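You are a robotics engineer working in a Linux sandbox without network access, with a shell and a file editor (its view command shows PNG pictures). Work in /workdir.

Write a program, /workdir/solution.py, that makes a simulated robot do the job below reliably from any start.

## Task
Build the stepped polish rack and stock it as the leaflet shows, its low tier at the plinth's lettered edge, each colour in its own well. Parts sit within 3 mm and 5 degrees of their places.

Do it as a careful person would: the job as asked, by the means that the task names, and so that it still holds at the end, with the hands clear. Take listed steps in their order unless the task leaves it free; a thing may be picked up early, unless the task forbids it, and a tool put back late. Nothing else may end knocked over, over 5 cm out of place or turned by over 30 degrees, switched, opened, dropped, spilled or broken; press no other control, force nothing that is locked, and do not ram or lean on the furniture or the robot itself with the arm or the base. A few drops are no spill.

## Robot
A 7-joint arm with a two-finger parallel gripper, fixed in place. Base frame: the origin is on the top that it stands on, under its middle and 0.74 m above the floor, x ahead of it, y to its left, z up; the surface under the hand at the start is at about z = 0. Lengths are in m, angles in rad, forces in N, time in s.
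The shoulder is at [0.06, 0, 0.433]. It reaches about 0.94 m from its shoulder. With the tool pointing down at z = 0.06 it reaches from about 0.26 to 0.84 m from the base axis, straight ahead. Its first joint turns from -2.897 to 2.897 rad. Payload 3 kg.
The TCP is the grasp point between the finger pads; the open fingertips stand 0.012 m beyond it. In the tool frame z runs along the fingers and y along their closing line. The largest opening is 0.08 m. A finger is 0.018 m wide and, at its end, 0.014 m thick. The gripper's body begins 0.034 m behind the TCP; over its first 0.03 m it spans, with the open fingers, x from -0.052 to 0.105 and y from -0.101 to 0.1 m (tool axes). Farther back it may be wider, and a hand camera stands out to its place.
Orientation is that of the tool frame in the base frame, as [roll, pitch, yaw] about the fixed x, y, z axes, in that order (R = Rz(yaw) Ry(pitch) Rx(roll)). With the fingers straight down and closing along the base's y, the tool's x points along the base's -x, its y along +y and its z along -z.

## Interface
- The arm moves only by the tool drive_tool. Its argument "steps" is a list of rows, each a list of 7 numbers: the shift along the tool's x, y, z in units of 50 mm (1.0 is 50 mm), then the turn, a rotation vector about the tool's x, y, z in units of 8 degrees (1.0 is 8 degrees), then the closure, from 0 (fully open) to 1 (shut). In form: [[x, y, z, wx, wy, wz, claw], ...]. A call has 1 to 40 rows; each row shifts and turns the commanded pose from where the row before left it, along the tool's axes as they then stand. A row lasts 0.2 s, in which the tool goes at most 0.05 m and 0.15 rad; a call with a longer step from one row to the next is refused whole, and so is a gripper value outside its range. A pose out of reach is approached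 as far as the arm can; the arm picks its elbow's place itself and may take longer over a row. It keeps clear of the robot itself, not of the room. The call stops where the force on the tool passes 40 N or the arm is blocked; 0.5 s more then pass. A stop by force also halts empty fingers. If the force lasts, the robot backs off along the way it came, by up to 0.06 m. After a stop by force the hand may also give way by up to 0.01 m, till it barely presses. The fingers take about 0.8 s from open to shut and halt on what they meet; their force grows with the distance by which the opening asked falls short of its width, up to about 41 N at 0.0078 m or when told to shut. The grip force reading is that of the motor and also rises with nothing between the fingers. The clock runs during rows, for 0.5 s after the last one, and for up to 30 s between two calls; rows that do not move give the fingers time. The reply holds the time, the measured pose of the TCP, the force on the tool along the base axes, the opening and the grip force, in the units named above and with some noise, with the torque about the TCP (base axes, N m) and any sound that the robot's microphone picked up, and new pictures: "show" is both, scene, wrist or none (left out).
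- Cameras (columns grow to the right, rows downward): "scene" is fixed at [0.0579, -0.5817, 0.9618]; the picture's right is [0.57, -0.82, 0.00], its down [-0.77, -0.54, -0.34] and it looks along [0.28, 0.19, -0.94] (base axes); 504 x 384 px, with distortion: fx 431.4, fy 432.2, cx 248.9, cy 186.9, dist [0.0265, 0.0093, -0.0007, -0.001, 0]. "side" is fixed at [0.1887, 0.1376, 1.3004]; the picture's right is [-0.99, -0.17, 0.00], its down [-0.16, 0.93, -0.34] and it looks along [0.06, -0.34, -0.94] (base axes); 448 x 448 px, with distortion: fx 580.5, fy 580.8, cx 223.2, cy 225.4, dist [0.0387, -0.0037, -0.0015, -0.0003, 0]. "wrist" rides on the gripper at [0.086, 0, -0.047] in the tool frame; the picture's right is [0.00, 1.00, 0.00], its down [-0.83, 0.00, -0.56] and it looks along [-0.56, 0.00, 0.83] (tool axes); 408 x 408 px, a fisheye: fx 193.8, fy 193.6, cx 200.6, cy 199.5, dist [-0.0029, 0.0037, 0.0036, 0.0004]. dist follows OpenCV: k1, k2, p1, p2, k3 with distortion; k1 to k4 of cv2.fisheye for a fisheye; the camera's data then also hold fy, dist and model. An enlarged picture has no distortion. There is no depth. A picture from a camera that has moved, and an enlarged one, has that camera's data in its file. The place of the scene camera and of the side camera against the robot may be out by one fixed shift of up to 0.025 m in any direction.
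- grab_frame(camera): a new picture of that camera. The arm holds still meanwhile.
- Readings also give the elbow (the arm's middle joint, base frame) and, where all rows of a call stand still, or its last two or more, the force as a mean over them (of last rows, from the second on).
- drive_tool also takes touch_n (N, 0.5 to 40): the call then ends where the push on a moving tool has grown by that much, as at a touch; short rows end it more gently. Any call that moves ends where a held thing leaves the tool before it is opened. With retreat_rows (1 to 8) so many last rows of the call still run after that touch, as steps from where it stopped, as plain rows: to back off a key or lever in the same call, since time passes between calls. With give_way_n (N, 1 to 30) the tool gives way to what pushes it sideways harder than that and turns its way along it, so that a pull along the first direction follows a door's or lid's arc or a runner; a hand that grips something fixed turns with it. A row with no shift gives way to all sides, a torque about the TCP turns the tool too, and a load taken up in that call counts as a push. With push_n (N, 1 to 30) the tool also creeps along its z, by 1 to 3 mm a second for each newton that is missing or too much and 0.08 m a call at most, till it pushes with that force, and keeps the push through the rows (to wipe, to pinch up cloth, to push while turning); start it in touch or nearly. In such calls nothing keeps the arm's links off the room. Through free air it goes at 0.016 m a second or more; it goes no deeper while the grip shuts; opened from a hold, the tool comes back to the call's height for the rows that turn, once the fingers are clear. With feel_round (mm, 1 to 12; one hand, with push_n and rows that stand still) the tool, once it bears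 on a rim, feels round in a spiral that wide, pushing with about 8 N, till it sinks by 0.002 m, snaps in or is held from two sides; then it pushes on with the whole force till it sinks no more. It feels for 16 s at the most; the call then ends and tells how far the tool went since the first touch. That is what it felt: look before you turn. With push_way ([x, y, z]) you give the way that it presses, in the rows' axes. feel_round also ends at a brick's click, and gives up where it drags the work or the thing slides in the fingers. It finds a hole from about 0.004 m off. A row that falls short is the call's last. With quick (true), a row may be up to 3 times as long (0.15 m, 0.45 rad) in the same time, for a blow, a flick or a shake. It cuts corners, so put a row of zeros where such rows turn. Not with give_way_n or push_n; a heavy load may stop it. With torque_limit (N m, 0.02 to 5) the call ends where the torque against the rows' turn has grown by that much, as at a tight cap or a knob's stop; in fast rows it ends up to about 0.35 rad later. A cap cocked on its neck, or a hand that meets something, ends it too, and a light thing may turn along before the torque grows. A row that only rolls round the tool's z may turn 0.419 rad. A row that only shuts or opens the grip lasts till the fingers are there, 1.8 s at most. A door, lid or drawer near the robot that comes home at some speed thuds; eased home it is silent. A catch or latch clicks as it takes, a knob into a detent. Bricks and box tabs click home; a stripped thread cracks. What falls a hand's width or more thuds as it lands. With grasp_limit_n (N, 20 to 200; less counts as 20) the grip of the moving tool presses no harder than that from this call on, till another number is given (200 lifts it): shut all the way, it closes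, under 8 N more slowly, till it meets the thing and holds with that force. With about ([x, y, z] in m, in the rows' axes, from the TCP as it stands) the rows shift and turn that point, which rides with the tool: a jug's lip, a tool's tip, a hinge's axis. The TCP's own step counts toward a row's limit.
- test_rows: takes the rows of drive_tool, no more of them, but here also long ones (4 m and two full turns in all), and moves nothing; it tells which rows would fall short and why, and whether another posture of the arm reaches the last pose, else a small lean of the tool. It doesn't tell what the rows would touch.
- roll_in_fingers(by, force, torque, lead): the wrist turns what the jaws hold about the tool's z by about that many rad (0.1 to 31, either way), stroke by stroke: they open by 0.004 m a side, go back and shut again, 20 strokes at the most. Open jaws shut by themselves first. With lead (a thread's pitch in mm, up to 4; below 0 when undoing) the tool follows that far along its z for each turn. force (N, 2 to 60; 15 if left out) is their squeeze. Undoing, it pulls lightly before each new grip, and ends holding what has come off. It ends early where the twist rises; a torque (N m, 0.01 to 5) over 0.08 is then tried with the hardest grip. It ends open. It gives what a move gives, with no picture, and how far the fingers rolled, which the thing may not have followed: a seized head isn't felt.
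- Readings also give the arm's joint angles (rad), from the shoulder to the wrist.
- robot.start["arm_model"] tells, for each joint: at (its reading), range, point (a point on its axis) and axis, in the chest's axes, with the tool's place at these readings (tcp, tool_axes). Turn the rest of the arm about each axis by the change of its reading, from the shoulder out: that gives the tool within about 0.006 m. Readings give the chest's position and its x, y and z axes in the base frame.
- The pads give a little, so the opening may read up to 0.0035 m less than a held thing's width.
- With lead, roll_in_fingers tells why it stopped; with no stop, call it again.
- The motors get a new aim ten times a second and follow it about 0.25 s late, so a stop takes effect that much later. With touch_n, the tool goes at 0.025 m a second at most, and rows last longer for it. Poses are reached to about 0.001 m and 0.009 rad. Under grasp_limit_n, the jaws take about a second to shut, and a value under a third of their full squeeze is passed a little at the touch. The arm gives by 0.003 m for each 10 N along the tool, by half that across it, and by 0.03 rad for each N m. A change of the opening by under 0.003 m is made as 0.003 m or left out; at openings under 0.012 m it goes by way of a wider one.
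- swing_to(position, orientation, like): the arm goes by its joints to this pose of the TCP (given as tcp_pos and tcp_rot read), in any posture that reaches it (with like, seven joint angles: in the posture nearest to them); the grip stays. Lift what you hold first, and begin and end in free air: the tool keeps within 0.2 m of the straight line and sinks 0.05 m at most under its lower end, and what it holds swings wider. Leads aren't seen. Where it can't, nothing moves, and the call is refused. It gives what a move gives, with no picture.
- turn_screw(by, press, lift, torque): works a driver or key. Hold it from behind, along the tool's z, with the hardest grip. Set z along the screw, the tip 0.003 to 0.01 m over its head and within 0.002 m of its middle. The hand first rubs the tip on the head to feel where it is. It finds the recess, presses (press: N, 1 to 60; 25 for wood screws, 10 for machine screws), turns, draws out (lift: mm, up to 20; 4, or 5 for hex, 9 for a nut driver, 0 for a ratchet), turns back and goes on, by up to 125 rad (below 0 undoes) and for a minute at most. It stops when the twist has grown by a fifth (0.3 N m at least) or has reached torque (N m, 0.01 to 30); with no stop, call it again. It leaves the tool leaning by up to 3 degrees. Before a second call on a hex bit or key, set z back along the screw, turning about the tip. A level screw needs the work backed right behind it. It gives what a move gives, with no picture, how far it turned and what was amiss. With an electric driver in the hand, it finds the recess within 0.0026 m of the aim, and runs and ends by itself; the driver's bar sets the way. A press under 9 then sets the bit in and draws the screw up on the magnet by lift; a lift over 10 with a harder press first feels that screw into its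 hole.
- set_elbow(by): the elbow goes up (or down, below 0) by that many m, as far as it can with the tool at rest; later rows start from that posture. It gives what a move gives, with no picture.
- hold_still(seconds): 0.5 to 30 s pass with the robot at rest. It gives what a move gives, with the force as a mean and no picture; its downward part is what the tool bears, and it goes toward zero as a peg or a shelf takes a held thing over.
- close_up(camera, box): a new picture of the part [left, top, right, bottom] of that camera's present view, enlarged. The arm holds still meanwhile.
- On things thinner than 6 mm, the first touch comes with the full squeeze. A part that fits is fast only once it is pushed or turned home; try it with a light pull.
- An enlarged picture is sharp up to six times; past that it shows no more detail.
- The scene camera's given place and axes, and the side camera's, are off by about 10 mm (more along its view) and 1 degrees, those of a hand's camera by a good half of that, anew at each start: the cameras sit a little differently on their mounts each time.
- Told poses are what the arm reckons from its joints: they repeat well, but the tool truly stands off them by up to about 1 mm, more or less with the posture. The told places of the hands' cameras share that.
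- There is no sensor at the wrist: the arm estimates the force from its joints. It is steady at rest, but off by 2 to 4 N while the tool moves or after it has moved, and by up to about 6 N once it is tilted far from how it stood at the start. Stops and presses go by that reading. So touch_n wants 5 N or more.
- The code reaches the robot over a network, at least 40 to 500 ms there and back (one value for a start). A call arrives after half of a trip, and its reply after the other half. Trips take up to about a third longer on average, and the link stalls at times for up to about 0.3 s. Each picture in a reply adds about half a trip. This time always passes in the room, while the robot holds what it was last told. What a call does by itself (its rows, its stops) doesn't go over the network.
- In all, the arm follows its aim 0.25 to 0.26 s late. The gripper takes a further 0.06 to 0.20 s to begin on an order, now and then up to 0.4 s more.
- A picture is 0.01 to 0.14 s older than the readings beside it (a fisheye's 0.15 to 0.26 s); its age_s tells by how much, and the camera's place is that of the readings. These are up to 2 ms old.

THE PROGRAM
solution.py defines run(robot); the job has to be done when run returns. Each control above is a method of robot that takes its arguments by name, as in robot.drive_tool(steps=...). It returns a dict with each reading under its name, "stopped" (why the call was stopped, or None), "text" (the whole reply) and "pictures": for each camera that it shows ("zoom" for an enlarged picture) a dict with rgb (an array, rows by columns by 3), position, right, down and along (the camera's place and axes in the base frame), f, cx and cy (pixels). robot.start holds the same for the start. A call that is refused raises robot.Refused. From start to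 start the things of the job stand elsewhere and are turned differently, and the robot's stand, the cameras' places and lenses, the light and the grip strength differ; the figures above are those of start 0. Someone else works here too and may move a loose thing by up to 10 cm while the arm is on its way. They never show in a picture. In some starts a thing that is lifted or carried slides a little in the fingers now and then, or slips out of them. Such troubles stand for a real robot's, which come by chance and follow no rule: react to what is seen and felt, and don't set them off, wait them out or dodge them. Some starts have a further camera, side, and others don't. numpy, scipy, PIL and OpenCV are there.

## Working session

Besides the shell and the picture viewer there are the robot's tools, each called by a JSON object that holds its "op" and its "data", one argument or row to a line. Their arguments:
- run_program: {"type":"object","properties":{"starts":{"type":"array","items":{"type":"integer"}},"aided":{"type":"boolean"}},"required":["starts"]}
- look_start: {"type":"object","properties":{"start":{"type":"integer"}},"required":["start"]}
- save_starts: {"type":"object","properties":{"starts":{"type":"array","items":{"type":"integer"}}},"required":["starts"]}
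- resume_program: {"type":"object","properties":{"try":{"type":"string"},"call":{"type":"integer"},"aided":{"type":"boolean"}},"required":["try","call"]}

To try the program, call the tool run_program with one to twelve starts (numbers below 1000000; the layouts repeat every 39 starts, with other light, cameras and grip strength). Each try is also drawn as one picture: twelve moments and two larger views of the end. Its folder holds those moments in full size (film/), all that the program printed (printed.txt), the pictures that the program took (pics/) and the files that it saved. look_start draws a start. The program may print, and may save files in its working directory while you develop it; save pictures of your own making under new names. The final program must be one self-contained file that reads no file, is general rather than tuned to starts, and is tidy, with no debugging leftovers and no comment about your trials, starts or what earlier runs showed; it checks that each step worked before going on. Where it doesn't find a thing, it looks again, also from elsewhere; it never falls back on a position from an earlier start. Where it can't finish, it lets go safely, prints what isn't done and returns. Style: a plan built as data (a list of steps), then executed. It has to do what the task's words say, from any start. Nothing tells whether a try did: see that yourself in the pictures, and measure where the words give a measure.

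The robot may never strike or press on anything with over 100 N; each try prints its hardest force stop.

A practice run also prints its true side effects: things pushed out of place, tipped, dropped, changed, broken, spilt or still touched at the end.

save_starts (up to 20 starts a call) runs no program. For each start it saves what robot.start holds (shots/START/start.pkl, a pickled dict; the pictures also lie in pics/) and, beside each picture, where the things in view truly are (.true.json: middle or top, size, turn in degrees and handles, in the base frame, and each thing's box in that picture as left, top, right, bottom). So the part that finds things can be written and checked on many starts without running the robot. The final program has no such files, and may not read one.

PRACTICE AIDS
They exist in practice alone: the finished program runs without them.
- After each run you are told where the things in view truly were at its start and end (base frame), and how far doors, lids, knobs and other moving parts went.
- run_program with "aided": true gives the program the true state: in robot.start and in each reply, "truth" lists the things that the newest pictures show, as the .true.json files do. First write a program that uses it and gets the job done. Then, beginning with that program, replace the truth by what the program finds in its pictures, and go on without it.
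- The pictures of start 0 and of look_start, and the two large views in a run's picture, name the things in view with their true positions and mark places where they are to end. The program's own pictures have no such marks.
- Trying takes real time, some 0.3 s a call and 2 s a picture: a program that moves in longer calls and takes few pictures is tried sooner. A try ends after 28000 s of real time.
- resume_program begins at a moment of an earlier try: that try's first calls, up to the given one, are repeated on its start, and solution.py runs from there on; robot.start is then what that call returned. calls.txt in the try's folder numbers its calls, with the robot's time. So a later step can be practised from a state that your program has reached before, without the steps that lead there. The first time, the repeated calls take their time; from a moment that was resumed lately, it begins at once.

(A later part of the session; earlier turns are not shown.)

```bash
cd /workdir; cat src/k_job.py
```

```text
# ---------------------------------------------------------------- the job

TOUCH = 7
ATTEMPTS, ROUNDS = 6, 2
PECKS = [(0, 0), (0, 0), (0.7, 0), (-0.7, 0), (0, 0.7), (0, -0.7)]
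SLIPS = ([(drop, 0, twist) for twist in (0, -4, 4, -8, 8, -13, 13) for drop in (0, 3, 7, 12, 18, 24)]
         + [(0, stray, 0) for stray in (-6, 6, -12, 12)])
SETTING_DOWN = [(0, [0 * EZ, 0.025 * EZ, 0.045 * EZ])]


class Job(Scout):
    """Carries out the steps of the plan."""

    def __init__(self, robot):
        super().__init__(robot)
        self.step = self.taken = None

    # ---- handling one part

    def take(self, kind, transfer):
        arm, bench, part, grasp = self.arm, self.bench, transfer.part, transfer.grasp
        part.pose = transfer.take.pose
        arm.set_fingers(grasp.opening)
        self.travel(along(transfer.take.way, part.pose @ grasp.pose)[-1], transfer.take.joints)
        views = arm.look(carry(part.pose, kind.marks), 0.08)
        if not bench.confirm(part, views):
            raise Trouble("the part is not where it was")
        bench.review(views[:1], part)
        route = along(transfer.take.way, part.pose @ grasp.pose)
        if bench.room(part).hand_gap(hand(grasp.opening), route[0]) < -MM:
            raise Trouble("the part has shifted")
        arm.move(backed_off(route[0]))
        if not (arm.drive(backed_off(route[0], 0.007), stride=0.005, touch_n=TOUCH) and arm.drive(route[0], stride=0.002, touch_n=TOUCH)):
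            arm.move(backed_off(arm.pose, MM))
        if gap(arm.goal, route[0])[0] > 0.0045:
            bench.balks.append(route[0])
            raise Trouble("the fingers met something")
        arm.set_fingers(0)
        if not max(grasp.width - 0.006, 0.0007) < arm.opening < grasp.width + 0.003:
            bench.balks.append(route[0])
            arm.set_fingers(grasp.opening)
            raise Trouble("the fingers did not close on the part")
        bench.pick_up(part)
        self.taken = grasp.pose @ shift(*offset(route[0], arm.goal)[:3] * (1, 0, 1))
        self.grasp, arm.holding = replace(grasp, pose=self.taken), arm.opening
        arm.move(route[1], stride=0.006)
        arm.move(route[2])

    def measure_grip(self, kind, points=()):
        """Finds how the part sits in the fingers, however it has slid; gives the views, which also cover the points.
        The pads centre the part, so what it seems to lie off their middle goes into the camera's calibration."""
        arm, bench, part = self.arm, self.bench, self.bench.held
        views = arm.look([*carry(arm.pose @ inverse(self.grasp.pose), kind.marks), *points])
        tool = views[0].tool

        def slip_of(pose):
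            return offset(np.eye(4), inverse(tool) @ pose @ self.taken)

        def fitted(pose, reaches):
            body = Body(part.shape.close, tool @ nudge(slip_of(pose) * (1, 0, 1, 0, 1, 0)) @ inverse(self.taken))
            fit([Freedom([body], tool, spread((2, 0.7, 2.5), kind.play))], views, bench.bodies, reaches)
            return body

        best, merit = None, -1.0
        for drop, stray, twist in SLIPS:
            doubt = 0.004 * drop + 0.015 * abs(stray) + (0.2 + 0.005 * abs(twist)) / kind.play[1] * bool(twist)
            if 0.9 - doubt > merit:
                slipped = backed_off(tool, -drop * MM) @ shift(stray * MM) @ turn(EY * twist * DEG)
                body = fitted(slipped @ inverse(self.grasp.pose), (4, 2.5, 1.5, 1))
                best, merit = max((best, merit), (body, body.support - doubt), key=lambda pair: pair[1])
        body = fitted(best.pose, (2.5, 1.5, 1, 0.7))
        aside = slip_of(body.pose)[1]
        arm.mount.pose = shift(x=-aside * (body.support > 0.7)) @ arm.mount.pose
        part.pose, part.support = shift(*-aside * tool[:3, 1]) @ body.pose, body.support
        self.grasp.pose = inverse(part.pose) @ tool
        return views

    def lower(self, goal, clearance):
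        """Brings the tool over a goal and down till the part touches, or the hand nearly does;
        tells how far short of the goal it stays."""
        arm, room, bare = self.arm, self.bench.room(), hand(self.arm.opening)
        over = shift(z=clearance) @ goal
        arm.move(shift(z=max(0, arm.goal[2, 3] - over[2, 3])) @ over, over, stride=0.008)
        ends = [shift(z=z) @ goal for z in np.arange(-0.006, clearance, 0.5 * MM)]
        arm.drive(next((end for end in ends if room.hand_gap(bare, end) > 0.7 * MM), over), stride=0.003, touch_n=TOUCH)
        return arm.pose[2, 3] - goal[2, 3]

    def let_go(self):
        """Opens the fingers and draws them back; the part counts as lost till it is seen again."""
        self.arm.set_fingers(self.grasp.opening)
        self.give_up_part(lingers=True)
        self.arm.move(backed_off(self.arm.goal), stride=0.01)

    def give_up_part(self, lingers):
        bench = self.bench
        bench.held.pose = self.arm.pose @ inverse(self.grasp.pose)
        bench.lose(bench.held, lingers)
        bench.held = None

    def set_down(self, kind, leg):
        part = self.bench.held
        self.travel(along(leg.way, leg.pose @ self.grasp.pose)[-1], leg.joints)
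        self.measure_grip(kind)
        self.lower(leg.pose @ self.grasp.pose, 0.02 if part.shape.holder else 0.012)
        self.let_go()
        self.bench.loose.append(Body(part.shape, leg.pose, part.colour, astray=leg.pose[2, 2] < 0.9))

    def insert(self, step, leg):
        arm, bench, kind, part = self.arm, self.bench, step.kind, self.bench.held
        twin = inverse(bench.seat(step)) @ leg.pose
        self.travel(along(leg.way, leg.pose @ self.grasp.pose)[-1], leg.joints)
        for peck in PECKS:
            mouths = [carry(bench.built[host].pose, point) + kind.depth * EZ for host, point, _ in step.mates]
            bench.measure_rack(self.measure_grip(kind, mouths), step.hosts, [part])
            if bench.rack_lost:
                raise Trouble("the rack is not where it was")
            goal = bench.seat(step) @ shift(*np.array(peck) * MM) @ twin @ self.grasp.pose
            if self.lower(goal, kind.depth + 0.005) < kind.depth / 2:
                break
            arm.move(shift(z=0.006) @ arm.goal, stride=0.004)
        else:
            self.grasp.rough = True
            raise Trouble("the part does not go in")
        self.let_go()
        arm.move(shift(z=0.02) @ arm.goal)
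        aslant = shift(*-0.03 * bench.built["plinth"].pose[:3, 1]) @ arm.goal
        passed = follow(arm.joints, between(arm.goal, aslant, 0.01))
        if kind is RAILS and passed is not None and bench.room().gap_along(passed, self.solids()) > 0.008:
            arm.move(aslant)
        views = arm.look(carry(part.pose, kind.marks) if kind is RAILS else ())
        bench.measure_rack(views, step.hosts, [part])
        if not self.note_seated(step, views):
            raise Trouble("the part does not sit right")

    # ---- working through the plan

    def resting_places(self, kind, part):
        """Poses in which a part can be set down, the better group first."""
        spots = [b.pose for b in self.bench.vacated if b.shape is kind.shape or (b.shape is TIER and kind is BOTTLES)]
        upright_ones = [spot @ end for spot in spots for end in (spins(2) if kind is TIERS else spins(1))]
        on_end = [TIER.lowered(spot @ spin @ turn(EY * angle * DEG), spot[2, 3])
                  for spot in spots for spin in spins(4) for angle in (90, -90) if kind is TIERS and abs(part.pose[2, 0]) < 0.9]
        others = [b for b in self.bench.bodies if b is not part]
        return [[pose for pose in poses if not overlap(Body(kind.shape, pose), others)] for poses in (upright_ones, on_end)]

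    def go_on_with_held(self, step):
        """Fits the part that is still in the hand, or else sets it down."""
        bench, kind = self.bench, step.kind
        seat, room = bench.seat(step), bench.room()
        choices = [([] if self.grasp.rough else [seat], ways_in(step, seat))]
        for poses, ways in choices + [(poses, SETTING_DOWN) for poses in self.resting_places(kind, bench.held)]:
            options = legs(kind, self.grasp, [pose @ twin for pose in poses for twin in kind.twins], ways, room, SLACK)
            leg = best_leg(options, self.grasp, room, self.arm.joints)
            if leg:
                return self.set_down(kind, leg) if ways is SETTING_DOWN else self.insert(step, leg)
        raise Trouble("there is no place for the part")

    def attempt(self, step):
        """Brings the step's part a stage further: into the rack, or to where it can be taken better."""
        arm, bench, kind = self.arm, self.bench, step.kind
        if not bench.built:
            self.find_front(self.survey())
        if bench.rack_lost:
            self.search_rack()
        if bench.held:
            return self.go_on_with_held(step)
        if step.sort in bench.missing():
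            return self.search(step)
        parts = [b for b in bench.loose if (b.shape, b.colour) == step.sort]
        parts = [b for b in parts if b.astray] or parts
        seat = bench.seat(step)
        direct = best_transfer(bench, kind, parts, [seat], ways_in(step, seat), arm.joints, rough=False)
        if direct:
            self.take(kind, direct)
            return self.insert(step, direct.put)
        for places in self.resting_places(kind, parts[0]):
            relay = best_transfer(bench, kind, parts, places, SETTING_DOWN, arm.joints, rough=True)
            if relay:
                self.take(kind, relay)
                return self.set_down(kind, relay.put)
        raise Trouble("there is no way to take the part")

    def recover(self):
        """Takes the hand back from where it met trouble, and notes a part that it has lost."""
        try:
            self.arm.drive(backed_off(self.arm.goal, 0.03), stride=0.01, touch_n=2 * TOUCH)
        except Trouble as trouble:
            print(trouble)
        if self.bench.held and self.arm.holding is None:
            self.give_up_part(lingers=False)

    def persist(self, name, action, done):
        """Repeats an action till its aim is reached or it has met too much trouble."""
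        troubles = 0
        for _ in range(3 * ATTEMPTS):
            if done() or troubles == ATTEMPTS:
                break
            try:
                action()
            except Trouble as trouble:
                print(f"{name}: {trouble}")
                troubles += 1
                self.recover()

    def empty_hand(self):
        """Sets a held part down on a resting place, or else lowers it till it touches and lets go."""
        arm = self.arm
        self.grasp.rough = True
        try:
            self.go_on_with_held(self.step)
        except Trouble:
            if arm.holding is None:
                raise
            arm.drive(shift(z=-self.solids().underside(arm.goal)) @ arm.goal, stride=0.005, touch_n=TOUCH)
            self.let_go()

    def perform(self, step):
        self.step = step
        self.persist(step.name, lambda: self.attempt(step), lambda: step.name in self.bench.built)
        self.persist(step.name, self.empty_hand, lambda: not self.bench.held)

    def withdraw(self):
        """Lifts the hand well clear of everything."""
        arm = self.arm
        arm.drive(rises(self.bench.room(), self.solids(), arm.goal, arm.joints)[:4][-1][0])

    def left_to_do(self):
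        return [step for step in PLAN if step.name not in self.bench.built]


def run(robot):
    job = Job(robot)
    for _ in range(ROUNDS):
        for step in job.left_to_do():
            if all(name in job.bench.built for name in step.needs):
                job.perform(step)
        if not job.left_to_do():
            looks = []
            job.persist("last look", lambda: looks.append(job.inspect()), lambda: looks)
        if not job.left_to_do():
            break
    job.withdraw()
    print("Not done: " + ", ".join(step.name for step in job.left_to_do()) if job.left_to_do() else "The rack is built and stocked.")
```

```bash
cd /workdir; cat src/e_arm.py src/f_control.py
```

```text
# ---------------------------------------------------------------- the arm's geometry

SHOULDER = np.array([0.06, 0.0, 0.433])
UPPER_ARM = np.array([0.0825, 0.0, 0.316])
FOREARM = np.array([-0.0825, 0.0, 0.384])
WRIST_TO_TCP = np.array([-0.088, 0.0, 0.207])
JOINT_RANGE = np.array([[-2.862, 2.862], [-1.728, 1.728], [-2.862, 2.862], [0.105, 3.037],
                        [-2.862, 2.862], [-0.576, 3.124], [-3.648, 2.077]])
HEADROOM, HEADROOM_FROM, SELF_MARGIN = 0.68, 0.34, 0.018

# Balls that cover the links: the joint they follow, their place from the shoulder, elbow or wrist, their radius.
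LINK_BALLS = [(1, 0, 0.055, 0, 0.07), (1, 0, -0.055, 0, 0.07), (1, 0, 0, 0.1, 0.07), (2, 0, 0, 0.19, 0.065),
              (2, 0.04, 0.02, 0.26, 0.07), (3, 0, 0.05, 0, 0.065), (3, 0, -0.05, 0, 0.065), (3, -0.06, 0, 0.07, 0.07),
              (3, -0.0825, 0, 0.14, 0.06), (4, 0, 0.05, -0.17, 0.055), (4, 0, 0.08, -0.09, 0.045), (4, 0, 0.065, 0, 0.06),
              (5, 0, -0.01, 0, 0.056), (5, -0.088, 0, -0.03, 0.055), (5, -0.088, 0, 0.03, 0.052), (5, -0.088, 0, 0.075, 0.047),
              (6, -0.045, -0.045, 0.082, 0.034)]
WRIST_BALLS = slice(9, None)
BASE_BALLS = np.array([[0.055, 0, 0.11, 0.078], [0.057, 0, 0.16, 0.07], [0.06, 0, 0.22, 0.062], [0.06, 0, 0.29, 0.065], [0.06, 0, 0.36, 0.075],
                       [0.06, 0, 0.433, 0.1], [-0.02, 0, 0.14, 0.08]])


def spin(axis, angles):
    """Rotation matrices about y (1) or z (2) for an array of angles."""
    a, b = (2, 0) if axis == 1 else (0, 1)
    out = np.zeros(np.shape(angles) + (3, 3))
    out[..., axis, axis] = 1
    out[..., a, a] = out[..., b, b] = np.cos(angles)
    out[..., b, a] = np.sin(angles)
    out[..., a, b] = -out[..., b, a]
    return out


def forward(joints):
    """For rows of joint angles: the tool's poses and the link balls (x, y, z, radius)."""
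    joints = np.atleast_2d(joints)
    axes = list(itertools.accumulate((spin(2 - k % 2, joints[:, k]) for k in range(7)), np.matmul))
    elbow = SHOULDER + axes[2] @ UPPER_ARM
    wrist = elbow + axes[3] @ FOREARM
    origins = [SHOULDER] * 3 + [elbow, wrist, wrist, wrist + axes[5] @ (WRIST_TO_TCP * EX)]
    balls = np.zeros((len(joints), len(LINK_BALLS), 4))
    for k, (joint, *place, radius) in enumerate(LINK_BALLS):
        balls[:, k, :3], balls[:, k, 3] = origins[joint] + axes[joint] @ place, radius
    poses = np.tile(np.eye(4), (len(joints), 1, 1))
    poses[:, :3, :3], poses[:, :3, 3] = axes[6], wrist + axes[5] @ WRIST_TO_TCP
    return poses, balls


def postures(pose):
    """All the joint angles, finely sampled, that put the tool at the pose."""
    q7 = np.arange(*JOINT_RANGE[6], 0.008)
    hand = pose[:3, :3] @ spin(2, -q7)
    span = pose[:3, 3] - hand @ WRIST_TO_TCP - SHOULDER
    upper, lower = np.linalg.norm(UPPER_ARM), np.linalg.norm(FOREARM)
    crook = math.atan2(UPPER_ARM[0], UPPER_ARM[2]) - math.atan2(FOREARM[0], FOREARM[2])
    found = []
    with np.errstate(invalid="ignore"):
        q4 = crook + np.arccos((dot(span, span) - upper ** 2 - lower ** 2) / (2 * upper * lower))
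        in_forearm = spin(1, -q4) @ UPPER_ARM + FOREARM
        in_hand = np.einsum("nij,ni->nj", hand, span)
        opening = np.arccos(in_forearm[:, 2] / np.hypot(in_hand[:, 0], in_hand[:, 2]))
        for sign in (1, -1):
            q6 = wrap(sign * opening - np.arctan2(in_hand[:, 0], in_hand[:, 2]))
            rolled = np.einsum("nij,nj->ni", spin(1, q6), in_hand) * np.sign(in_forearm[:, :1])
            q5 = np.arctan2(-rolled[:, 1], rolled[:, 0])
            arm = hand @ spin(1, -q6) @ spin(2, -q5) @ spin(1, -q4)
            for flip in (1, -1):
                found.append(np.c_[np.arctan2(flip * arm[:, 1, 2], flip * arm[:, 0, 2]), flip * np.arccos(arm[:, 2, 2]),
                                   np.arctan2(flip * arm[:, 2, 1], -flip * arm[:, 2, 0]), q4, q5, q6, q7])
    found = np.vstack(found)
    return found[((found > JOINT_RANGE[:, 0] + 0.02) & (found < JOINT_RANGE[:, 1] - 0.02)).all(1)]


def strain(joints):
    """How awkward postures are: twisted upper arm or forearm, joints near their stops."""
    room = np.minimum(joints - JOINT_RANGE[:, 0], JOINT_RANGE[:, 1] - joints)
    near_stops = np.maximum(0, 1 - room / np.array([0.4, 0.4, 0.4, 0.12, 0.4, 0.4, 0.3])) ** 2
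    swivel = np.sin(joints[..., 1]) * np.sin(joints[..., 2])
    return 3 * near_stops.sum(-1) + 0.5 * joints[..., 2] ** 2 + 4 * swivel ** 2 + 0.15 * joints[..., 4] ** 2


def follow(joints, poses):
    """The postures that the arm passes through, from joints on, as its tool follows the poses; or None."""
    passed = [joints]
    for pose in poses:
        for _ in range(10):
            tools = forward(joints + 1e-5 * np.eye(8, 7, -1))[0]
            miss = offset(tools[0], pose)
            if np.abs(miss).max() < 0.001:
                break
            steps = inverse(tools[0]) @ tools[1:] * 1e5
            rates = np.c_[steps[:, :3, 3], steps[:, 2, 1], steps[:, 0, 2], steps[:, 1, 0]]
            for _ in range(2):
                wanted = joints + rates @ np.linalg.solve(rates.T @ rates + 1e-5 * np.eye(6), miss)
                rates[(wanted < JOINT_RANGE[:, 0]) | (wanted > JOINT_RANGE[:, 1])] = 0
            joints = np.clip(wanted, *JOINT_RANGE.T)
        else:
            return None
        passed.append(joints)
    return np.array(passed)


def between(start, end, length=0.03, angle=0.15):
    """Poses at even steps along the straight way from start (left out) to end."""
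    six = offset(start, end)
    count = max(1, math.ceil(np.linalg.norm(six[:3]) / length), math.ceil(np.linalg.norm(six[3:]) / angle))
    return [start @ nudge(six * (k + 1) / count) for k in range(count)]


def aim(place, azimuth, pitch=0.0, roll=0.0):
    """The tool pointing down with its camera towards azimuth; pitch above zero lifts the camera's side."""
    return level(*place, azimuth) @ turn(EX * math.pi) @ turn(EY * pitch) @ turn(EX * roll)


# ---------------------------------------------------------------- clearance

class Solids:
    """Boxes, each with its own pose."""

    def __init__(self, groups):
        frames = [pose @ shift(*b.mean(0)) for pose, boxes in groups for b in boxes]
        self.frames = np.array(frames).reshape(-1, 4, 4)
        self.halves = np.array([(b[1] - b[0]) / 2 for _, boxes in groups for b in boxes]).reshape(-1, 3)

    def underside(self, pose):
        frames = pose @ self.frames
        return (frames[:, 2, 3] - dot(np.abs(frames[:, 2, :3]), self.halves)).min()

    def gap_to_balls(self, balls):
        """For each row of balls, the least gap to any box."""
        local = np.einsum("mij,nkmi->nkmj", self.frames[:, :3, :3], balls[:, :, None, :3] - self.frames[:, :3, 3])
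        beyond = np.abs(local) - self.halves
        gaps = np.linalg.norm(np.maximum(beyond, 0), axis=3) + np.minimum(beyond.max(3), 0)
        return (gaps - balls[:, :, None, 3]).min((1, 2), initial=1.0)

    def gap_to(self, others, pose, ample=0.05):
        """The least gap, by separating axes and at most ample, to other boxes carried by pose."""
        theirs = pose @ others.frames
        apart = theirs[None, :, :3, 3] - self.frames[:, None, :3, 3]
        beyond = np.abs(np.einsum("mij,mni->mnj", self.frames[:, :3, :3], apart)) - self.halves[:, None]
        mine, other = np.nonzero(beyond.max(2) - np.linalg.norm(others.halves, axis=1) < ample)
        a, b = self.frames[mine, :3, :3].transpose(0, 2, 1), theirs[other, :3, :3].transpose(0, 2, 1)
        axes = unit(np.concatenate([a, b, np.cross(a[:, :, None], b[:, None]).reshape(-1, 9, 3)], 1))
        extent = (np.abs(axes @ a.transpose(0, 2, 1)) @ self.halves[mine, :, None]
                  + np.abs(axes @ b.transpose(0, 2, 1)) @ others.halves[other, :, None])[..., 0]
        gaps = np.where(dot(axes, axes) > 0.5, np.abs(dot(axes, apart[mine, other, None])) - extent, -1.0)
        return gaps.max(1).min(initial=ample)


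PALM = [box((-0.022, 0.022), (-0.088, 0.088), (-0.064, -0.034)), box((-0.024, 0.024), (-0.096, 0.096), (-0.064, -0.0365)),
        box((-0.026, 0.026), (-0.102, 0.102), (-0.064, -0.041)), box((-0.033, 0.033), (-0.104, 0.104), (-0.1, -0.058)), box((-0.053, 0), (-0.02, 0.02), (-0.1, -0.043)),
        box((0.072, 0.096), (-0.014, 0.014), (-0.06, -0.04)), box((0.08, 0.106), (-0.014, 0.014), (-0.075, -0.054)),
        box((0.02, 0.09), (-0.009, 0.009), (-0.11, -0.06))]
STAND = [box((-0.2, 0.148), (-0.132, 0.217), (0.068, 0.101)), box((-0.13, 0.1), (-0.11, 0.15), (0, 0.07)),
         box((-0.195, -0.105), (0.115, 0.205), (0.1, 1.5))]
BALK_SIZE = np.array([0.012, 0.012, 0.02, 0.12, 0.12, 0.4])
COMPASS = circle(1, 0, 24)[:, :2]


def fingers(opening):
    return [box((-half, half), (sign * opening / 2, sign * (opening / 2 + thick)), along) for sign in (1, -1)
            for half, thick, along in ((0.008, 0.0142, (-0.006, 0.011)), (0.01, 0.02, (-0.018, -0.006)), (0.011, 0.027, (-0.034, -0.018)))]


def hand(opening, *loads):
    """The hand's solids in the tool's axes, with those of loads: pairs of a pose in these axes and boxes."""
    return Solids([(np.eye(4), PALM + fingers(opening)), *loads])


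def fingertips(opening):
    return np.array(list(itertools.product((-0.009, 0.009), (-opening / 2 - 0.014, opening / 2 + 0.014), [0.012])))


PALM_SOLIDS = Solids([(np.eye(4), PALM)])
PALM_CORNERS = Shape("palm", PALM).corners


class Room:
    """What the arm must keep clear of: things, its stand, the top, all that lies far from the known ground,
    and whatever hangs overhead along the wall behind the leaflet. Balks are tool poses that did not work out."""

    def __init__(self, bodies, ground, balks):
        self.balks = balks
        self.things = Solids([(np.eye(4), STAND)] + [(b.pose, b.shape.solids) for b in bodies])
        self.bounds = np.maximum((np.array(ground)[:, :2] @ COMPASS.T).max(0) + 0.21, COMPASS @ SHOULDER[:2] + 0.25)
        self.eaves = COMPASS, COMPASS @ SHOULDER[:2] + HEADROOM_FROM
        for leaflet in (b for b in bodies if b.shape is LEAFLET):
            back = unit(leaflet.pose[:2, 1])[None]
            self.eaves = back, back @ leaflet.pose[:2, 3] - 0.1

    def hand_gap(self, solids, pose):
        corners = carry(pose, PALM_CORNERS)
        return min(self.things.gap_to(solids, pose), corners[:, 2].min() - TRAY_FLOOR,
                   (self.bounds - corners[:, :2] @ COMPASS.T).min())

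    def arm_gaps(self, joints):
        """For rows of joint angles, the least gap of the links to anything."""
        poses, balls = forward(joints)
        centres, radii = balls[..., :3], balls[..., 3]
        overhead = np.maximum(HEADROOM - centres[..., 2], (self.eaves[1] - centres[..., :2] @ self.eaves[0].T).min(2)) - radii
        around = (self.bounds - centres[..., :2] @ COMPASS.T).min(2) - radii
        wrist = balls[:, WRIST_BALLS, None]
        to_base = np.linalg.norm(wrist[..., :3] - BASE_BALLS[:, :3], axis=3) - wrist[..., 3] - BASE_BALLS[:, 3]
        base = np.tile(BASE_BALLS, (len(poses), 1, 1))
        base[..., :3] = (BASE_BALLS[:, :3] - poses[:, None, :3, 3]) @ poses[:, :3, :3]
        return np.minimum.reduce([self.things.gap_to_balls(balls), PALM_SOLIDS.gap_to_balls(base) - SELF_MARGIN, to_base.min((1, 2)) - SELF_MARGIN,
                                  np.minimum.reduce([overhead, around, centres[..., 2] - radii - TRAY_FLOOR]).min(1)])

    def gap_along(self, joints, solids):
        return min(self.arm_gaps(joints).min(), *(self.hand_gap(solids, pose) for pose in forward(joints)[0]))

    def posture(self, route, near=None):
        """The cost of the best posture from which the tool can follow a route, and the joints at the route's end."""
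        def effort(joints):
            return strain(joints) + (0 if near is None else 0.08 * np.abs(joints - near).sum(-1))

        balked = 4 * sum(any(np.abs(offset(pose, balk) / BALK_SIZE).max() < 1 for pose in route) for balk in self.balks)
        options = postures(route[0])
        options = options[np.argsort(effort(options))][:360:6]
        best = math.inf, None
        if len(options):
            costs = effort(options) + crowding(self.arm_gaps(options))
            poses = [pose for start, end in zip(route, route[1:]) for pose in between(start, end)]
            for index in np.argsort(costs)[:3]:
                passed = follow(options[index], poses) if costs[index] < best[0] - 0.5 else None
                cost = math.inf if passed is None else effort(passed).max() + crowding(self.arm_gaps(passed).min())
                if cost < best[0]:
                    best = float(cost), passed[-1]
        return best[0] + balked, best[1]


def crowding(gap, ample=0.02):
    """The cost of passing something with this gap."""
    return np.where(gap < MM, math.inf, 4 * np.maximum(0, 1 - gap / ample) ** 3)


# ---------------------------------------------------------------- commanding the robot

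WIDEST = 0.08


class Trouble(Exception):
    """Something did not go as planned; the step that met it is tried again."""


class Hindrance(Trouble):
    """The arm did not get to where it was sent."""


class Arm:
    """The robot's controls in terms of poses, with its latest readings."""

    def __init__(self, robot):
        self.robot = robot
        self.mount = Body(None, np.eye(4))
        self.claw = 0.0
        self.holding = None
        self._note(robot.start, None)

    def _note(self, reply, goal):
        self.pose = shift(*reply["tcp_pos"])
        self.pose[:3, :3] = Rotation.from_euler("xyz", reply["tcp_rot"]).as_matrix()
        self.joints = np.array(reply["joint angles"], float)
        self.opening = float(reply["gripper_width"])
        self.stopped = reply["stopped"]
        self.goal = self.pose if goal is None or self.stopped else goal
        if self.holding is not None and (self.opening < self.holding / 3 or "left the tool" in (self.stopped or "")):
            self.holding = None
            raise Trouble("the part slipped out of the fingers")
        return not self.stopped

    def swing(self, joints, pose=None, splits=2):
        """Goes by the joints to a posture, in halves if the robot finds the arc too wide."""
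        pose = forward(joints)[0][0] if pose is None else pose
        angles = Rotation.from_matrix(pose[:3, :3]).as_euler("xyz")
        try:
            reply = self.robot.swing_to(position=pose[:3, 3].tolist(), orientation=angles.tolist(), like=joints.tolist())
        except self.robot.Refused as refusal:
            if not splits:
                raise Hindrance(f"the arm refused to swing ({refusal})") from refusal
            self.swing((self.joints + joints) / 2, None, splits - 1)
            self.swing(joints, pose, splits - 1)
        else:
            if not self._note(reply, pose):
                raise Hindrance(f"the arm was held up ({self.stopped})")

    def drive(self, *route, stride=0.025, **options):
        """Moves straight from pose to pose; tells whether the tool got through without a stop."""
        poses = [self.goal]
        for pose in route:
            if max(gap(poses[-1], pose)) > 0.02 * MM:
                poses += between(poses[-1], pose, stride, 4 * stride)
        rows = [offset(a, b) / np.repeat([0.05, 8 * DEG], 3) for a, b in zip(poses, poses[1:])]
        for first in range(0, len(rows), 40):
            steps = [row.tolist() + [self.claw] for row in rows[first:first + 40]]
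            if not self._note(self.robot.drive_tool(steps=steps, **options), poses[first + len(steps)]):
                return False
        return True

    def move(self, *route, **options):
        """Like drive, where a stop means trouble."""
        if not self.drive(*route, **options):
            raise Hindrance(f"the hand was held up ({self.stopped})")

    def set_fingers(self, opening):
        claw, self.holding = float(np.clip(1 - opening / WIDEST, 0, 1)), None
        if claw != self.claw:
            self.claw = claw
            self._note(self.robot.drive_tool(steps=[[0.0] * 6 + [claw]]), self.goal)

    def look(self, points=(), field=0.07):
        """A whole picture, then enlarged ones that cover the points with fields about that wide."""
        self._note(self.robot.hold_still(seconds=0.5), self.goal)
        whole = View(self.robot.grab_frame(camera="wrist")["pictures"]["wrist"], self.opening, self.mount)
        return [whole] + self.zoom(whole, points, field)

    def zoom(self, whole, points, field=0.07):
        views = []
        for point in points:
            pixel = whole.pixels(point)
            if whole.framed(pixel, 10) and not any(view.framed(view.pixels(point), 70) for view in views):
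                half = np.clip(whole.focal[0] * field / 2 / np.linalg.norm(point - whole.pose[:3, 3]), 30, 75)
                centre = np.clip(pixel, half, whole.size - half)
                reply = self.robot.close_up(camera="wrist", box=[int(v) for v in np.r_[centre - half, centre + half]])
                views.append(View(reply["pictures"]["zoom"], self.opening, self.mount))
        return views
```

```bash
cd /workdir; cat src/a_geometry.py src/b_shapes.py
```

```text
import itertools
import math
from dataclasses import dataclass, field, replace

import cv2
import numpy as np
from scipy import ndimage
from scipy.spatial.transform import Rotation

MM = 0.001
DEG = math.pi / 180
EX, EY, EZ = np.eye(3)


# ---------------------------------------------------------------- rigid poses

def shift(x=0.0, y=0.0, z=0.0):
    pose = np.eye(4)
    pose[:3, 3] = x, y, z
    return pose


def turn(rotvec):
    pose = np.eye(4)
    pose[:3, :3] = cv2.Rodrigues(np.asarray(rotvec, float))[0]
    return pose


def level(x, y, z, yaw):
    return shift(x, y, z) @ turn(EZ * yaw)


def inverse(pose):
    out = np.eye(4)
    out[:3, :3] = pose[:3, :3].T
    out[:3, 3] = -pose[:3, :3].T @ pose[:3, 3]
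    return out


def carry(pose, points):
    return np.asarray(points, float) @ pose[:3, :3].T + pose[:3, 3]


def nudge(six):
    """The small motion made of a shift and a rotation vector."""
    return shift(*six[:3]) @ turn(six[3:])


def offset(pose, other):
    """Shift and rotation vector that lead from pose to other, in the axes of pose."""
    step = inverse(pose) @ other
    return np.r_[step[:3, 3], Rotation.from_matrix(step[:3, :3]).as_rotvec()]


def gap(pose, other):
    six = offset(pose, other)
    return np.linalg.norm(six[:3]), np.linalg.norm(six[3:])


def yaw_of(pose):
    return math.atan2(pose[1, 0], pose[0, 0])


def unit(vectors):
    return vectors / (np.linalg.norm(vectors, axis=-1, keepdims=True) + 1e-12)


def dot(a, b):
    return np.sum(a * b, axis=-1)


def heading(angle):
    return np.array([math.cos(angle), math.sin(angle), 0.0])


def wrap(angle):
    return (angle + math.pi) % (2 * math.pi) - math.pi


def box(x, y, z):
    """A box given by its three ranges, as its low and its high corner."""
    return np.sort(np.array([x, y, z], float).T, axis=0)


# ---------------------------------------------------------------- the parts

class Shape:
    """A thing in its own axes: boxes that enclose it, boxes that block the view, the edges it is known by, the ways
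    it usually rests, those it may lie flat after a fall, those it may lean on other things, its holder, and the
    form of it that is fitted from close by."""

    def __init__(self, name, solids, screens=None):
        self.name = name
        self.solids = solids
        self.screens = solids if screens is None else screens
        self.samples = np.zeros((0, 17))
        self.patches = []
        self.rests, self.falls, self.leans, self.holder, self.close = [np.eye(4)], [], [], None, self
        self.corners = np.array([corner for solid in solids for corner in itertools.product(*solid.T)])
        self.middle = (self.corners.min(0) + self.corners.max(0)) / 2

    def underside(self, pose):
        return carry(pose, self.corners)[:, 2].min()

    def lowered(self, pose, floor=0.0):
        """The pose moved up or down till the shape just touches a floor."""
        return shift(z=floor - self.underside(pose)) @ pose

    def include(self, other, place):
        """Takes in the edges of another shape that stands at a place."""
        self.samples = np.vstack([self.samples, other.samples + np.r_[place, np.zeros(14)]])

    def patch(self, points, tone, weight):
        """Points that show this tone, or with a weight below zero, that lie beside the thing and don't."""
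        self.patches += [(np.array(point, float), tone, weight / len(points)) for point in points]

    def _add(self, points, tangents, outward=0.0, bright=0.0, radius=0.0, weight=1.0, flank=0.0, tinted=0.0, arc=0.0):
        rows = np.zeros((len(points), 17))
        rows[:, 0:3], rows[:, 3:6], rows[:, 6:9], rows[:, 9:12] = points, tangents, outward, bright
        rows[:, 12:16], rows[:, 16] = (radius, weight, flank, tinted), arc
        self.samples = np.vstack([self.samples, rows])

    def line(self, start, end, spacing=2.5 * MM, **kind):
        start, end = np.array(start, float), np.array(end, float)
        count = max(2, round(np.linalg.norm(end - start) / spacing))
        shares = (np.arange(count)[:, None] + 0.5) / count
        self._add(start + shares * (end - start), unit(end - start), **kind)

    def rectangle(self, x, y, z, brighter=0.0, spacing=2.5 * MM, weight=1.0):
        """A level rectangle that is brighter inside (1), outside (-1) or either (0)."""
        for side, sign in ((0, 1), (1, -1)):
            self.line((x[0], y[side], z), (x[1], y[side], z), spacing, bright=EY * sign * brighter, weight=weight)
            self.line((x[side], y[0], z), (x[side], y[1], z), spacing, bright=EX * sign * brighter, weight=weight)

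    def ring(self, centre, radius, count, brighter=0.0, outer=False, **kind):
        """A level circle; of an outer one, only the half towards the eye shows."""
        spokes = circle(1, 0, count)
        self._add(np.array(centre) + radius * spokes, np.cross(EZ, spokes), outer * spokes, -brighter * spokes, **kind)

    def knob(self, centre, direction, radius, count, limit, **kind):
        """The outline of something round that points in a direction; it counts unless the sight runs more than limit that way."""
        self._add([centre] * count, 0.0, direction, radius=radius, flank=limit, arc=np.linspace(-0.7, 0.7, count), **kind)

    def tube(self, start, end, radius, spacing=2.5 * MM, **kind):
        """The two outlines of a cylinder."""
        for flank in (1.0, -1.0):
            self.line(start, end, spacing, radius=radius, flank=flank, **kind)

    def bevel(self, start, end, face, other, radius, **kind):
        """An eased edge between two faces with these normals."""
        corner = np.array(face, float) + other
        self.line(start - radius * corner, end - radius * corner, outward=unit(corner), radius=radius, **kind)

    def edges(self, eye):
        """Points, tangents, brighter sides, weights and tint flags of the edges as seen from eye."""
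        rows = self.samples
        centres, tangents, outward = rows[:, 0:3], rows[:, 3:6], rows[:, 6:9]
        radius, weight, flank, arc = rows[:, 12:13], rows[:, 13], rows[:, 14:15], rows[:, 16:17]
        sight, knob = unit(centres - eye), ~tangents.any(1, keepdims=True)
        crown = unit(np.cross(sight, outward))
        tangents = np.where(knob, crown * np.cos(arc) + np.cross(sight, crown) * np.sin(arc), tangents)
        sideways = unit(np.cross(tangents, sight))
        facing = dot(sideways, outward)[:, None]
        crease = (flank == 0) & (radius > 0) & (np.abs(facing) < math.sqrt(0.5))
        normal = np.where(crease, outward, sideways * np.where(knob | (flank == 0), np.sign(facing), flank))
        away = dot(sight, outward)[:, None]
        weight = weight * np.where(crease, 0.15, np.where(knob, (away > -0.2) & (away < flank), (radius > 0) | (away <= 0)))[:, 0]
        return centres + radius * normal, tangents, rows[:, 9:12], weight, rows[:, 15] > 0


# The kit's measures. Each part has its origin in the middle of its foot, x along the rack and y towards its back.
PLINTH_X, PLINTH_Y, PLINTH_TOP = 106 * MM, 86 * MM, 19 * MM
SIDE_X, SLOT_X, SLOT_Y, SLOT_DEPTH = 85 * MM, 5.5 * MM, 75.5 * MM, 12 * MM
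SIDE_HALF, STEP_RUN, STEP_TOPS = 5 * MM, 50 * MM, (34 * MM, 69 * MM, 104 * MM)
PIN_RADIUS, PIN_HEIGHT = 3 * MM, 12 * MM
TIER_X, TIER_Y, TIER_TOP = 100 * MM, 23.5 * MM, 15 * MM
LEG_X, LEG_Y, LEG_DEPTH = 70 * MM, -16 * MM, 11.5 * MM
WELL_X, WELL_Y, WELL_RADIUS, WELL_DEPTH = 47 * MM, 4 * MM, 14.6 * MM, 11 * MM
BAR_HEIGHT, BAR_RADIUS, BEND = 34.5 * MM, 2.4 * MM, 5 * MM
BOTTLE_RADIUS, CAP_RADIUS, CAP_FOOT, CAP_TOP = 14 * MM, 7.5 * MM, 37 * MM, 68.3 * MM
TRAY_FLOOR = 8 * MM
LEAFLET_HALF, LEAFLET_LENGTH, LEAFLET_SLOPE = 0.21, 0.31, 60 * DEG
ROD_LEANS = [turn(EY * slope * DEG) @ turn(EX * roll * DEG) for slope in range(0, 55, 9) for roll in range(0, 360, 30)]


def slab(x, y, z):
    return box((-x, x), (-y, y), z)


def circle(radius, z, count):
    return np.array([radius * heading(2 * math.pi * k / count) + z * EZ for k in range(count)])


def plinth_shape():
    shape = Shape("plinth", [slab(PLINTH_X, PLINTH_Y, (0, PLINTH_TOP))])
    shape.rectangle((-PLINTH_X, PLINTH_X), (-PLINTH_Y, PLINTH_Y), PLINTH_TOP, weight=0.5)
    for x in (-SIDE_X, SIDE_X):
        shape.rectangle((x - SLOT_X, x + SLOT_X), (-SLOT_Y, SLOT_Y), PLINTH_TOP, brighter=-1)
    return shape


def pin_foot(step):
    return np.array([0, (step - 1) * STEP_RUN, STEP_TOPS[step]])


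def side_shape():
    back, eased = 1.5 * STEP_RUN, 0.7 * MM
    boards = [box((-SIDE_HALF, SIDE_HALF), ((k - 1.5) * STEP_RUN, back), (0, top)) for k, top in enumerate(STEP_TOPS)]
    pins = [slab(PIN_RADIUS, PIN_RADIUS, (0, PIN_HEIGHT)) + pin_foot(k) for k in range(3)]
    shape = Shape("side", boards + pins, boards)
    corners = [(-back, 0.012, -EY)]
    for k, top in enumerate(STEP_TOPS):
        corners += [((k - 1.5) * STEP_RUN, top, EZ), ((k - 0.5) * STEP_RUN, top, -EY if k < 2 else EY)]
        shape.tube(pin_foot(k) + EZ * MM, pin_foot(k) + EZ * 10 * MM, PIN_RADIUS, spacing=1.5 * MM, tinted=1)
        nose = np.array([0, (k - 1.5) * STEP_RUN, top])
        shape.bevel(nose - 4 * MM * EX, nose + 4 * MM * EX, EZ, -EY, eased, spacing=1.5 * MM)
    corners.append((back, 0.004, EY))
    for (y0, z0, face), (y1, z1, _) in zip(corners, corners[1:]):
        for sign in (1, -1):
            start, end = np.array([[sign * SIDE_HALF, y0, z0], [sign * SIDE_HALF, y1, z1]])
            trim = 2 * MM * unit(end - start)
            shape.bevel(start + trim, end - trim, sign * EX, face, eased)
    for sign in (1, -1):
        start, end = np.array([[sign * SIDE_HALF, y, 0] for y in (0.002 - back, back - 0.002)])
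        shape.bevel(start, end, sign * EX, -EZ, eased, spacing=4 * MM, weight=0.6)
    crest = np.array([0, back, STEP_TOPS[2]])
    shape.bevel(crest - 4 * MM * EX, crest + 4 * MM * EX, EZ, EY, eased, spacing=1.5 * MM)
    shape.patch([pin_foot(k) + y * EY for k in range(3) for y in (-0.017, 0.017)], "wood", 0.4)
    shape.patch([(0, y, 0.01) for y in (-0.068, -0.05, 0.05, 0.068)], "wood", 0.3)
    shape.patch([(x, y, 0.01) for x in (-0.014, 0.014) for y in (-0.085, -0.06, 0.085)], "wood", -0.4)
    shape.falls = [shape.lowered(turn(EY * angle * DEG)) for angle in (90, -90)]
    shape.leans = [turn(EX * slope * DEG) @ turn(EY * sign * roll * DEG) for slope in range(-36, 37, 12)
                   for sign in (1, -1) for roll in (0, 18, 36, 52, 66, 78, 90, 102, 114) if roll or sign > 0]
    shape.holder = Shape("jaws", [slab(0.01, 0.05, (0, 0.015))])
    return shape


def tier_shape():
    shape = Shape("tier", [slab(TIER_X, TIER_Y, (0, TIER_TOP))])
    shape.rectangle((-TIER_X, TIER_X), (-TIER_Y, TIER_Y), TIER_TOP, brighter=1)
    for sign in (1, -1):
        shape.ring((sign * SIDE_X, 0, TIER_TOP), 3.5 * MM, 16, brighter=-1)
        shape.ring((sign * LEG_X, LEG_Y, TIER_TOP), 2.9 * MM, 16, brighter=-1)
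    for x in (-WELL_X, 0, WELL_X):
        shape.ring((x, WELL_Y, TIER_TOP), WELL_RADIUS, 32, brighter=-1)
    shape.rectangle((-TIER_X, TIER_X), (-TIER_Y, TIER_Y), 0, spacing=4 * MM, weight=0.3)
    for x in (-SIDE_X, SIDE_X):
        shape.ring((x, 0, 0), 3.5 * MM, 16, brighter=-1, weight=0.3)
    shape.falls = [shape.lowered(turn(EX * angle * DEG)) for angle in (180, 90, -90)]
    shape.leans = ROD_LEANS
    return shape


def rail_shape(tubes=1.0):
    """Seen along its plane a rail is told by its ends alone, so from close by its tubes weigh little."""
    bar = slab(LEG_X + BAR_RADIUS, BAR_RADIUS, (BAR_HEIGHT - BAR_RADIUS, BAR_HEIGHT + BAR_RADIUS))
    legs = [slab(BAR_RADIUS, BAR_RADIUS, (0, BAR_HEIGHT)) + x * EX for x in (-LEG_X, LEG_X)]
    core = 0.9 * BAR_RADIUS
    cores = [slab(LEG_X - BEND, core, (BAR_HEIGHT - core, BAR_HEIGHT + core))]
    cores += [slab(core, core, (3 * MM, BAR_HEIGHT - BEND)) + x * EX for x in (-LEG_X, LEG_X)]
    shape = Shape("rail", [bar] + legs, cores)
    shape.tube((7 * MM - LEG_X, 0, BAR_HEIGHT), (LEG_X - 7 * MM, 0, BAR_HEIGHT), BAR_RADIUS, tinted=1, weight=tubes)
    for x in (-LEG_X, LEG_X):
        shape.tube((x, 0, 12 * MM), (x, 0, 28 * MM), BAR_RADIUS, spacing=1.5 * MM, tinted=1, weight=tubes)
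        shape.tube((x, 0, 2 * MM), (x, 0, 12 * MM), BAR_RADIUS, spacing=1.5 * MM, tinted=1, weight=0.7 * tubes)
        shape.knob((x, 0, MM), -EZ, BAR_RADIUS, 8, 1.1, tinted=1)
        for angle in np.arange(5, 90, 20) * DEG:
            spoke = np.array([np.sign(x) * math.cos(angle), 0, math.sin(angle)])
            shape.knob((x - np.sign(x) * BEND, 0, BAR_HEIGHT - BEND) + BEND * spoke, spoke, BAR_RADIUS, 5, 0.2, tinted=1, weight=1.5)
    along = np.linspace(4 * MM - LEG_X, LEG_X - 4 * MM, 12)
    shape.patch([(x, 0, BAR_HEIGHT) for x in along], "brass", 1.0)
    shape.patch([(x, y, BAR_HEIGHT) for x in along[1::2] for y in (-0.009, 0.009)], "brass", -1.0)
    for reach, weight in ((-2 * MM, 0.2), (7 * MM, -0.2)):
        shape.patch([(sign * (LEG_X + reach), 0, BAR_HEIGHT) for sign in (1, -1)], "brass", weight)
    shape.falls = [shape.lowered(turn(EX * 90 * DEG))]
    shape.leans = ROD_LEANS
    shape.holder = Shape("bushings", [slab(0.008, 0.008, (0, 0.011)) + x * EX for x in (-LEG_X, LEG_X)])
    return shape


def bottle_shape():
    def boxes(x, y, shoulder):
        return [slab(x * BOTTLE_RADIUS, y * BOTTLE_RADIUS, (0, shoulder)), slab(x * CAP_RADIUS, y * CAP_RADIUS, (CAP_FOOT, CAP_TOP))]

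    cores = [core for x, y in ((0.72, 0.72), (0.94, 0.4), (0.4, 0.94)) for core in boxes(x, y, 0.032)]
    shape = Shape("bottle", boxes(0.95, 0.95, CAP_FOOT), cores)
    shape.tube((0, 0, 4 * MM), (0, 0, 30 * MM), BOTTLE_RADIUS + 0.1 * MM, spacing=1.5 * MM)
    shape.tube((0, 0, CAP_FOOT + 2 * MM), (0, 0, CAP_TOP - 2 * MM), CAP_RADIUS, spacing=1.5 * MM)
    shape.ring((0, 0, CAP_TOP), 6 * MM, 24)
    shape.ring((0, 0, CAP_FOOT), CAP_RADIUS, 32, outer=True)
    shape.ring((0, 0, 34.7 * MM), 12.5 * MM, 32, outer=True, weight=0.5)
    shape.ring((0, 0, 1.6 * MM), BOTTLE_RADIUS, 40, outer=True)
    shape.patch(np.vstack([circle(0.010, 0.01, 6), circle(0.010, 0.03, 6)]), "polish", 1.0)
    shape.patch(np.vstack([circle(0.022, 0.01, 8), circle(0.022, 0.03, 8)]), "polish", -1.0)
    shape.patch(np.vstack([circle(0.005, 0.05, 4), circle(0.005, 0.058, 4)]), "white", 0.25)
    shape.corners = np.vstack([circle(BOTTLE_RADIUS, 0, 24), circle(BOTTLE_RADIUS, 0.031, 24), circle(CAP_RADIUS, CAP_TOP, 24)])
    shape.rests.append(shape.lowered(turn(EX * 90 * DEG)))
    shape.leans = [turn(EX * roll * DEG) for roll in range(0, 181, 18)]
    return shape


def leaflet_shape():
    half, length = LEAFLET_HALF, LEAFLET_LENGTH
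    shape = Shape("leaflet", [box((-half, half), (0, length), (-0.01, 0))])
    shape.line((-half, 0, 0), (half, 0, 0), 4 * MM, bright=EY)
    for sign in (1, -1):
        shape.line((sign * half, 0, 0), (sign * half, 0.6 * length, 0), 6 * MM, bright=-sign * EX)
    across = np.linspace(0.008 - half, half - 0.008, 8)
    shape.patch([(x, y, 0) for x in across for y in (0.008, 0.12)], "white", 0.4)
    shape.patch([(x, -0.016, 0) for x in across] + [(x, 0.01, 0) for x in across[[0, -1]] * 1.12], "white", -0.4)
    shape.corners = shape.corners * (1, 1, 0)
    shape.rests = [turn(EX * LEAFLET_SLOPE)]
    return shape


PLINTH, SIDE, TIER, RAIL, BOTTLE = plinth_shape(), side_shape(), tier_shape(), rail_shape(), bottle_shape()
LEAFLET, RAIL.close = leaflet_shape(), rail_shape(0.1)
```

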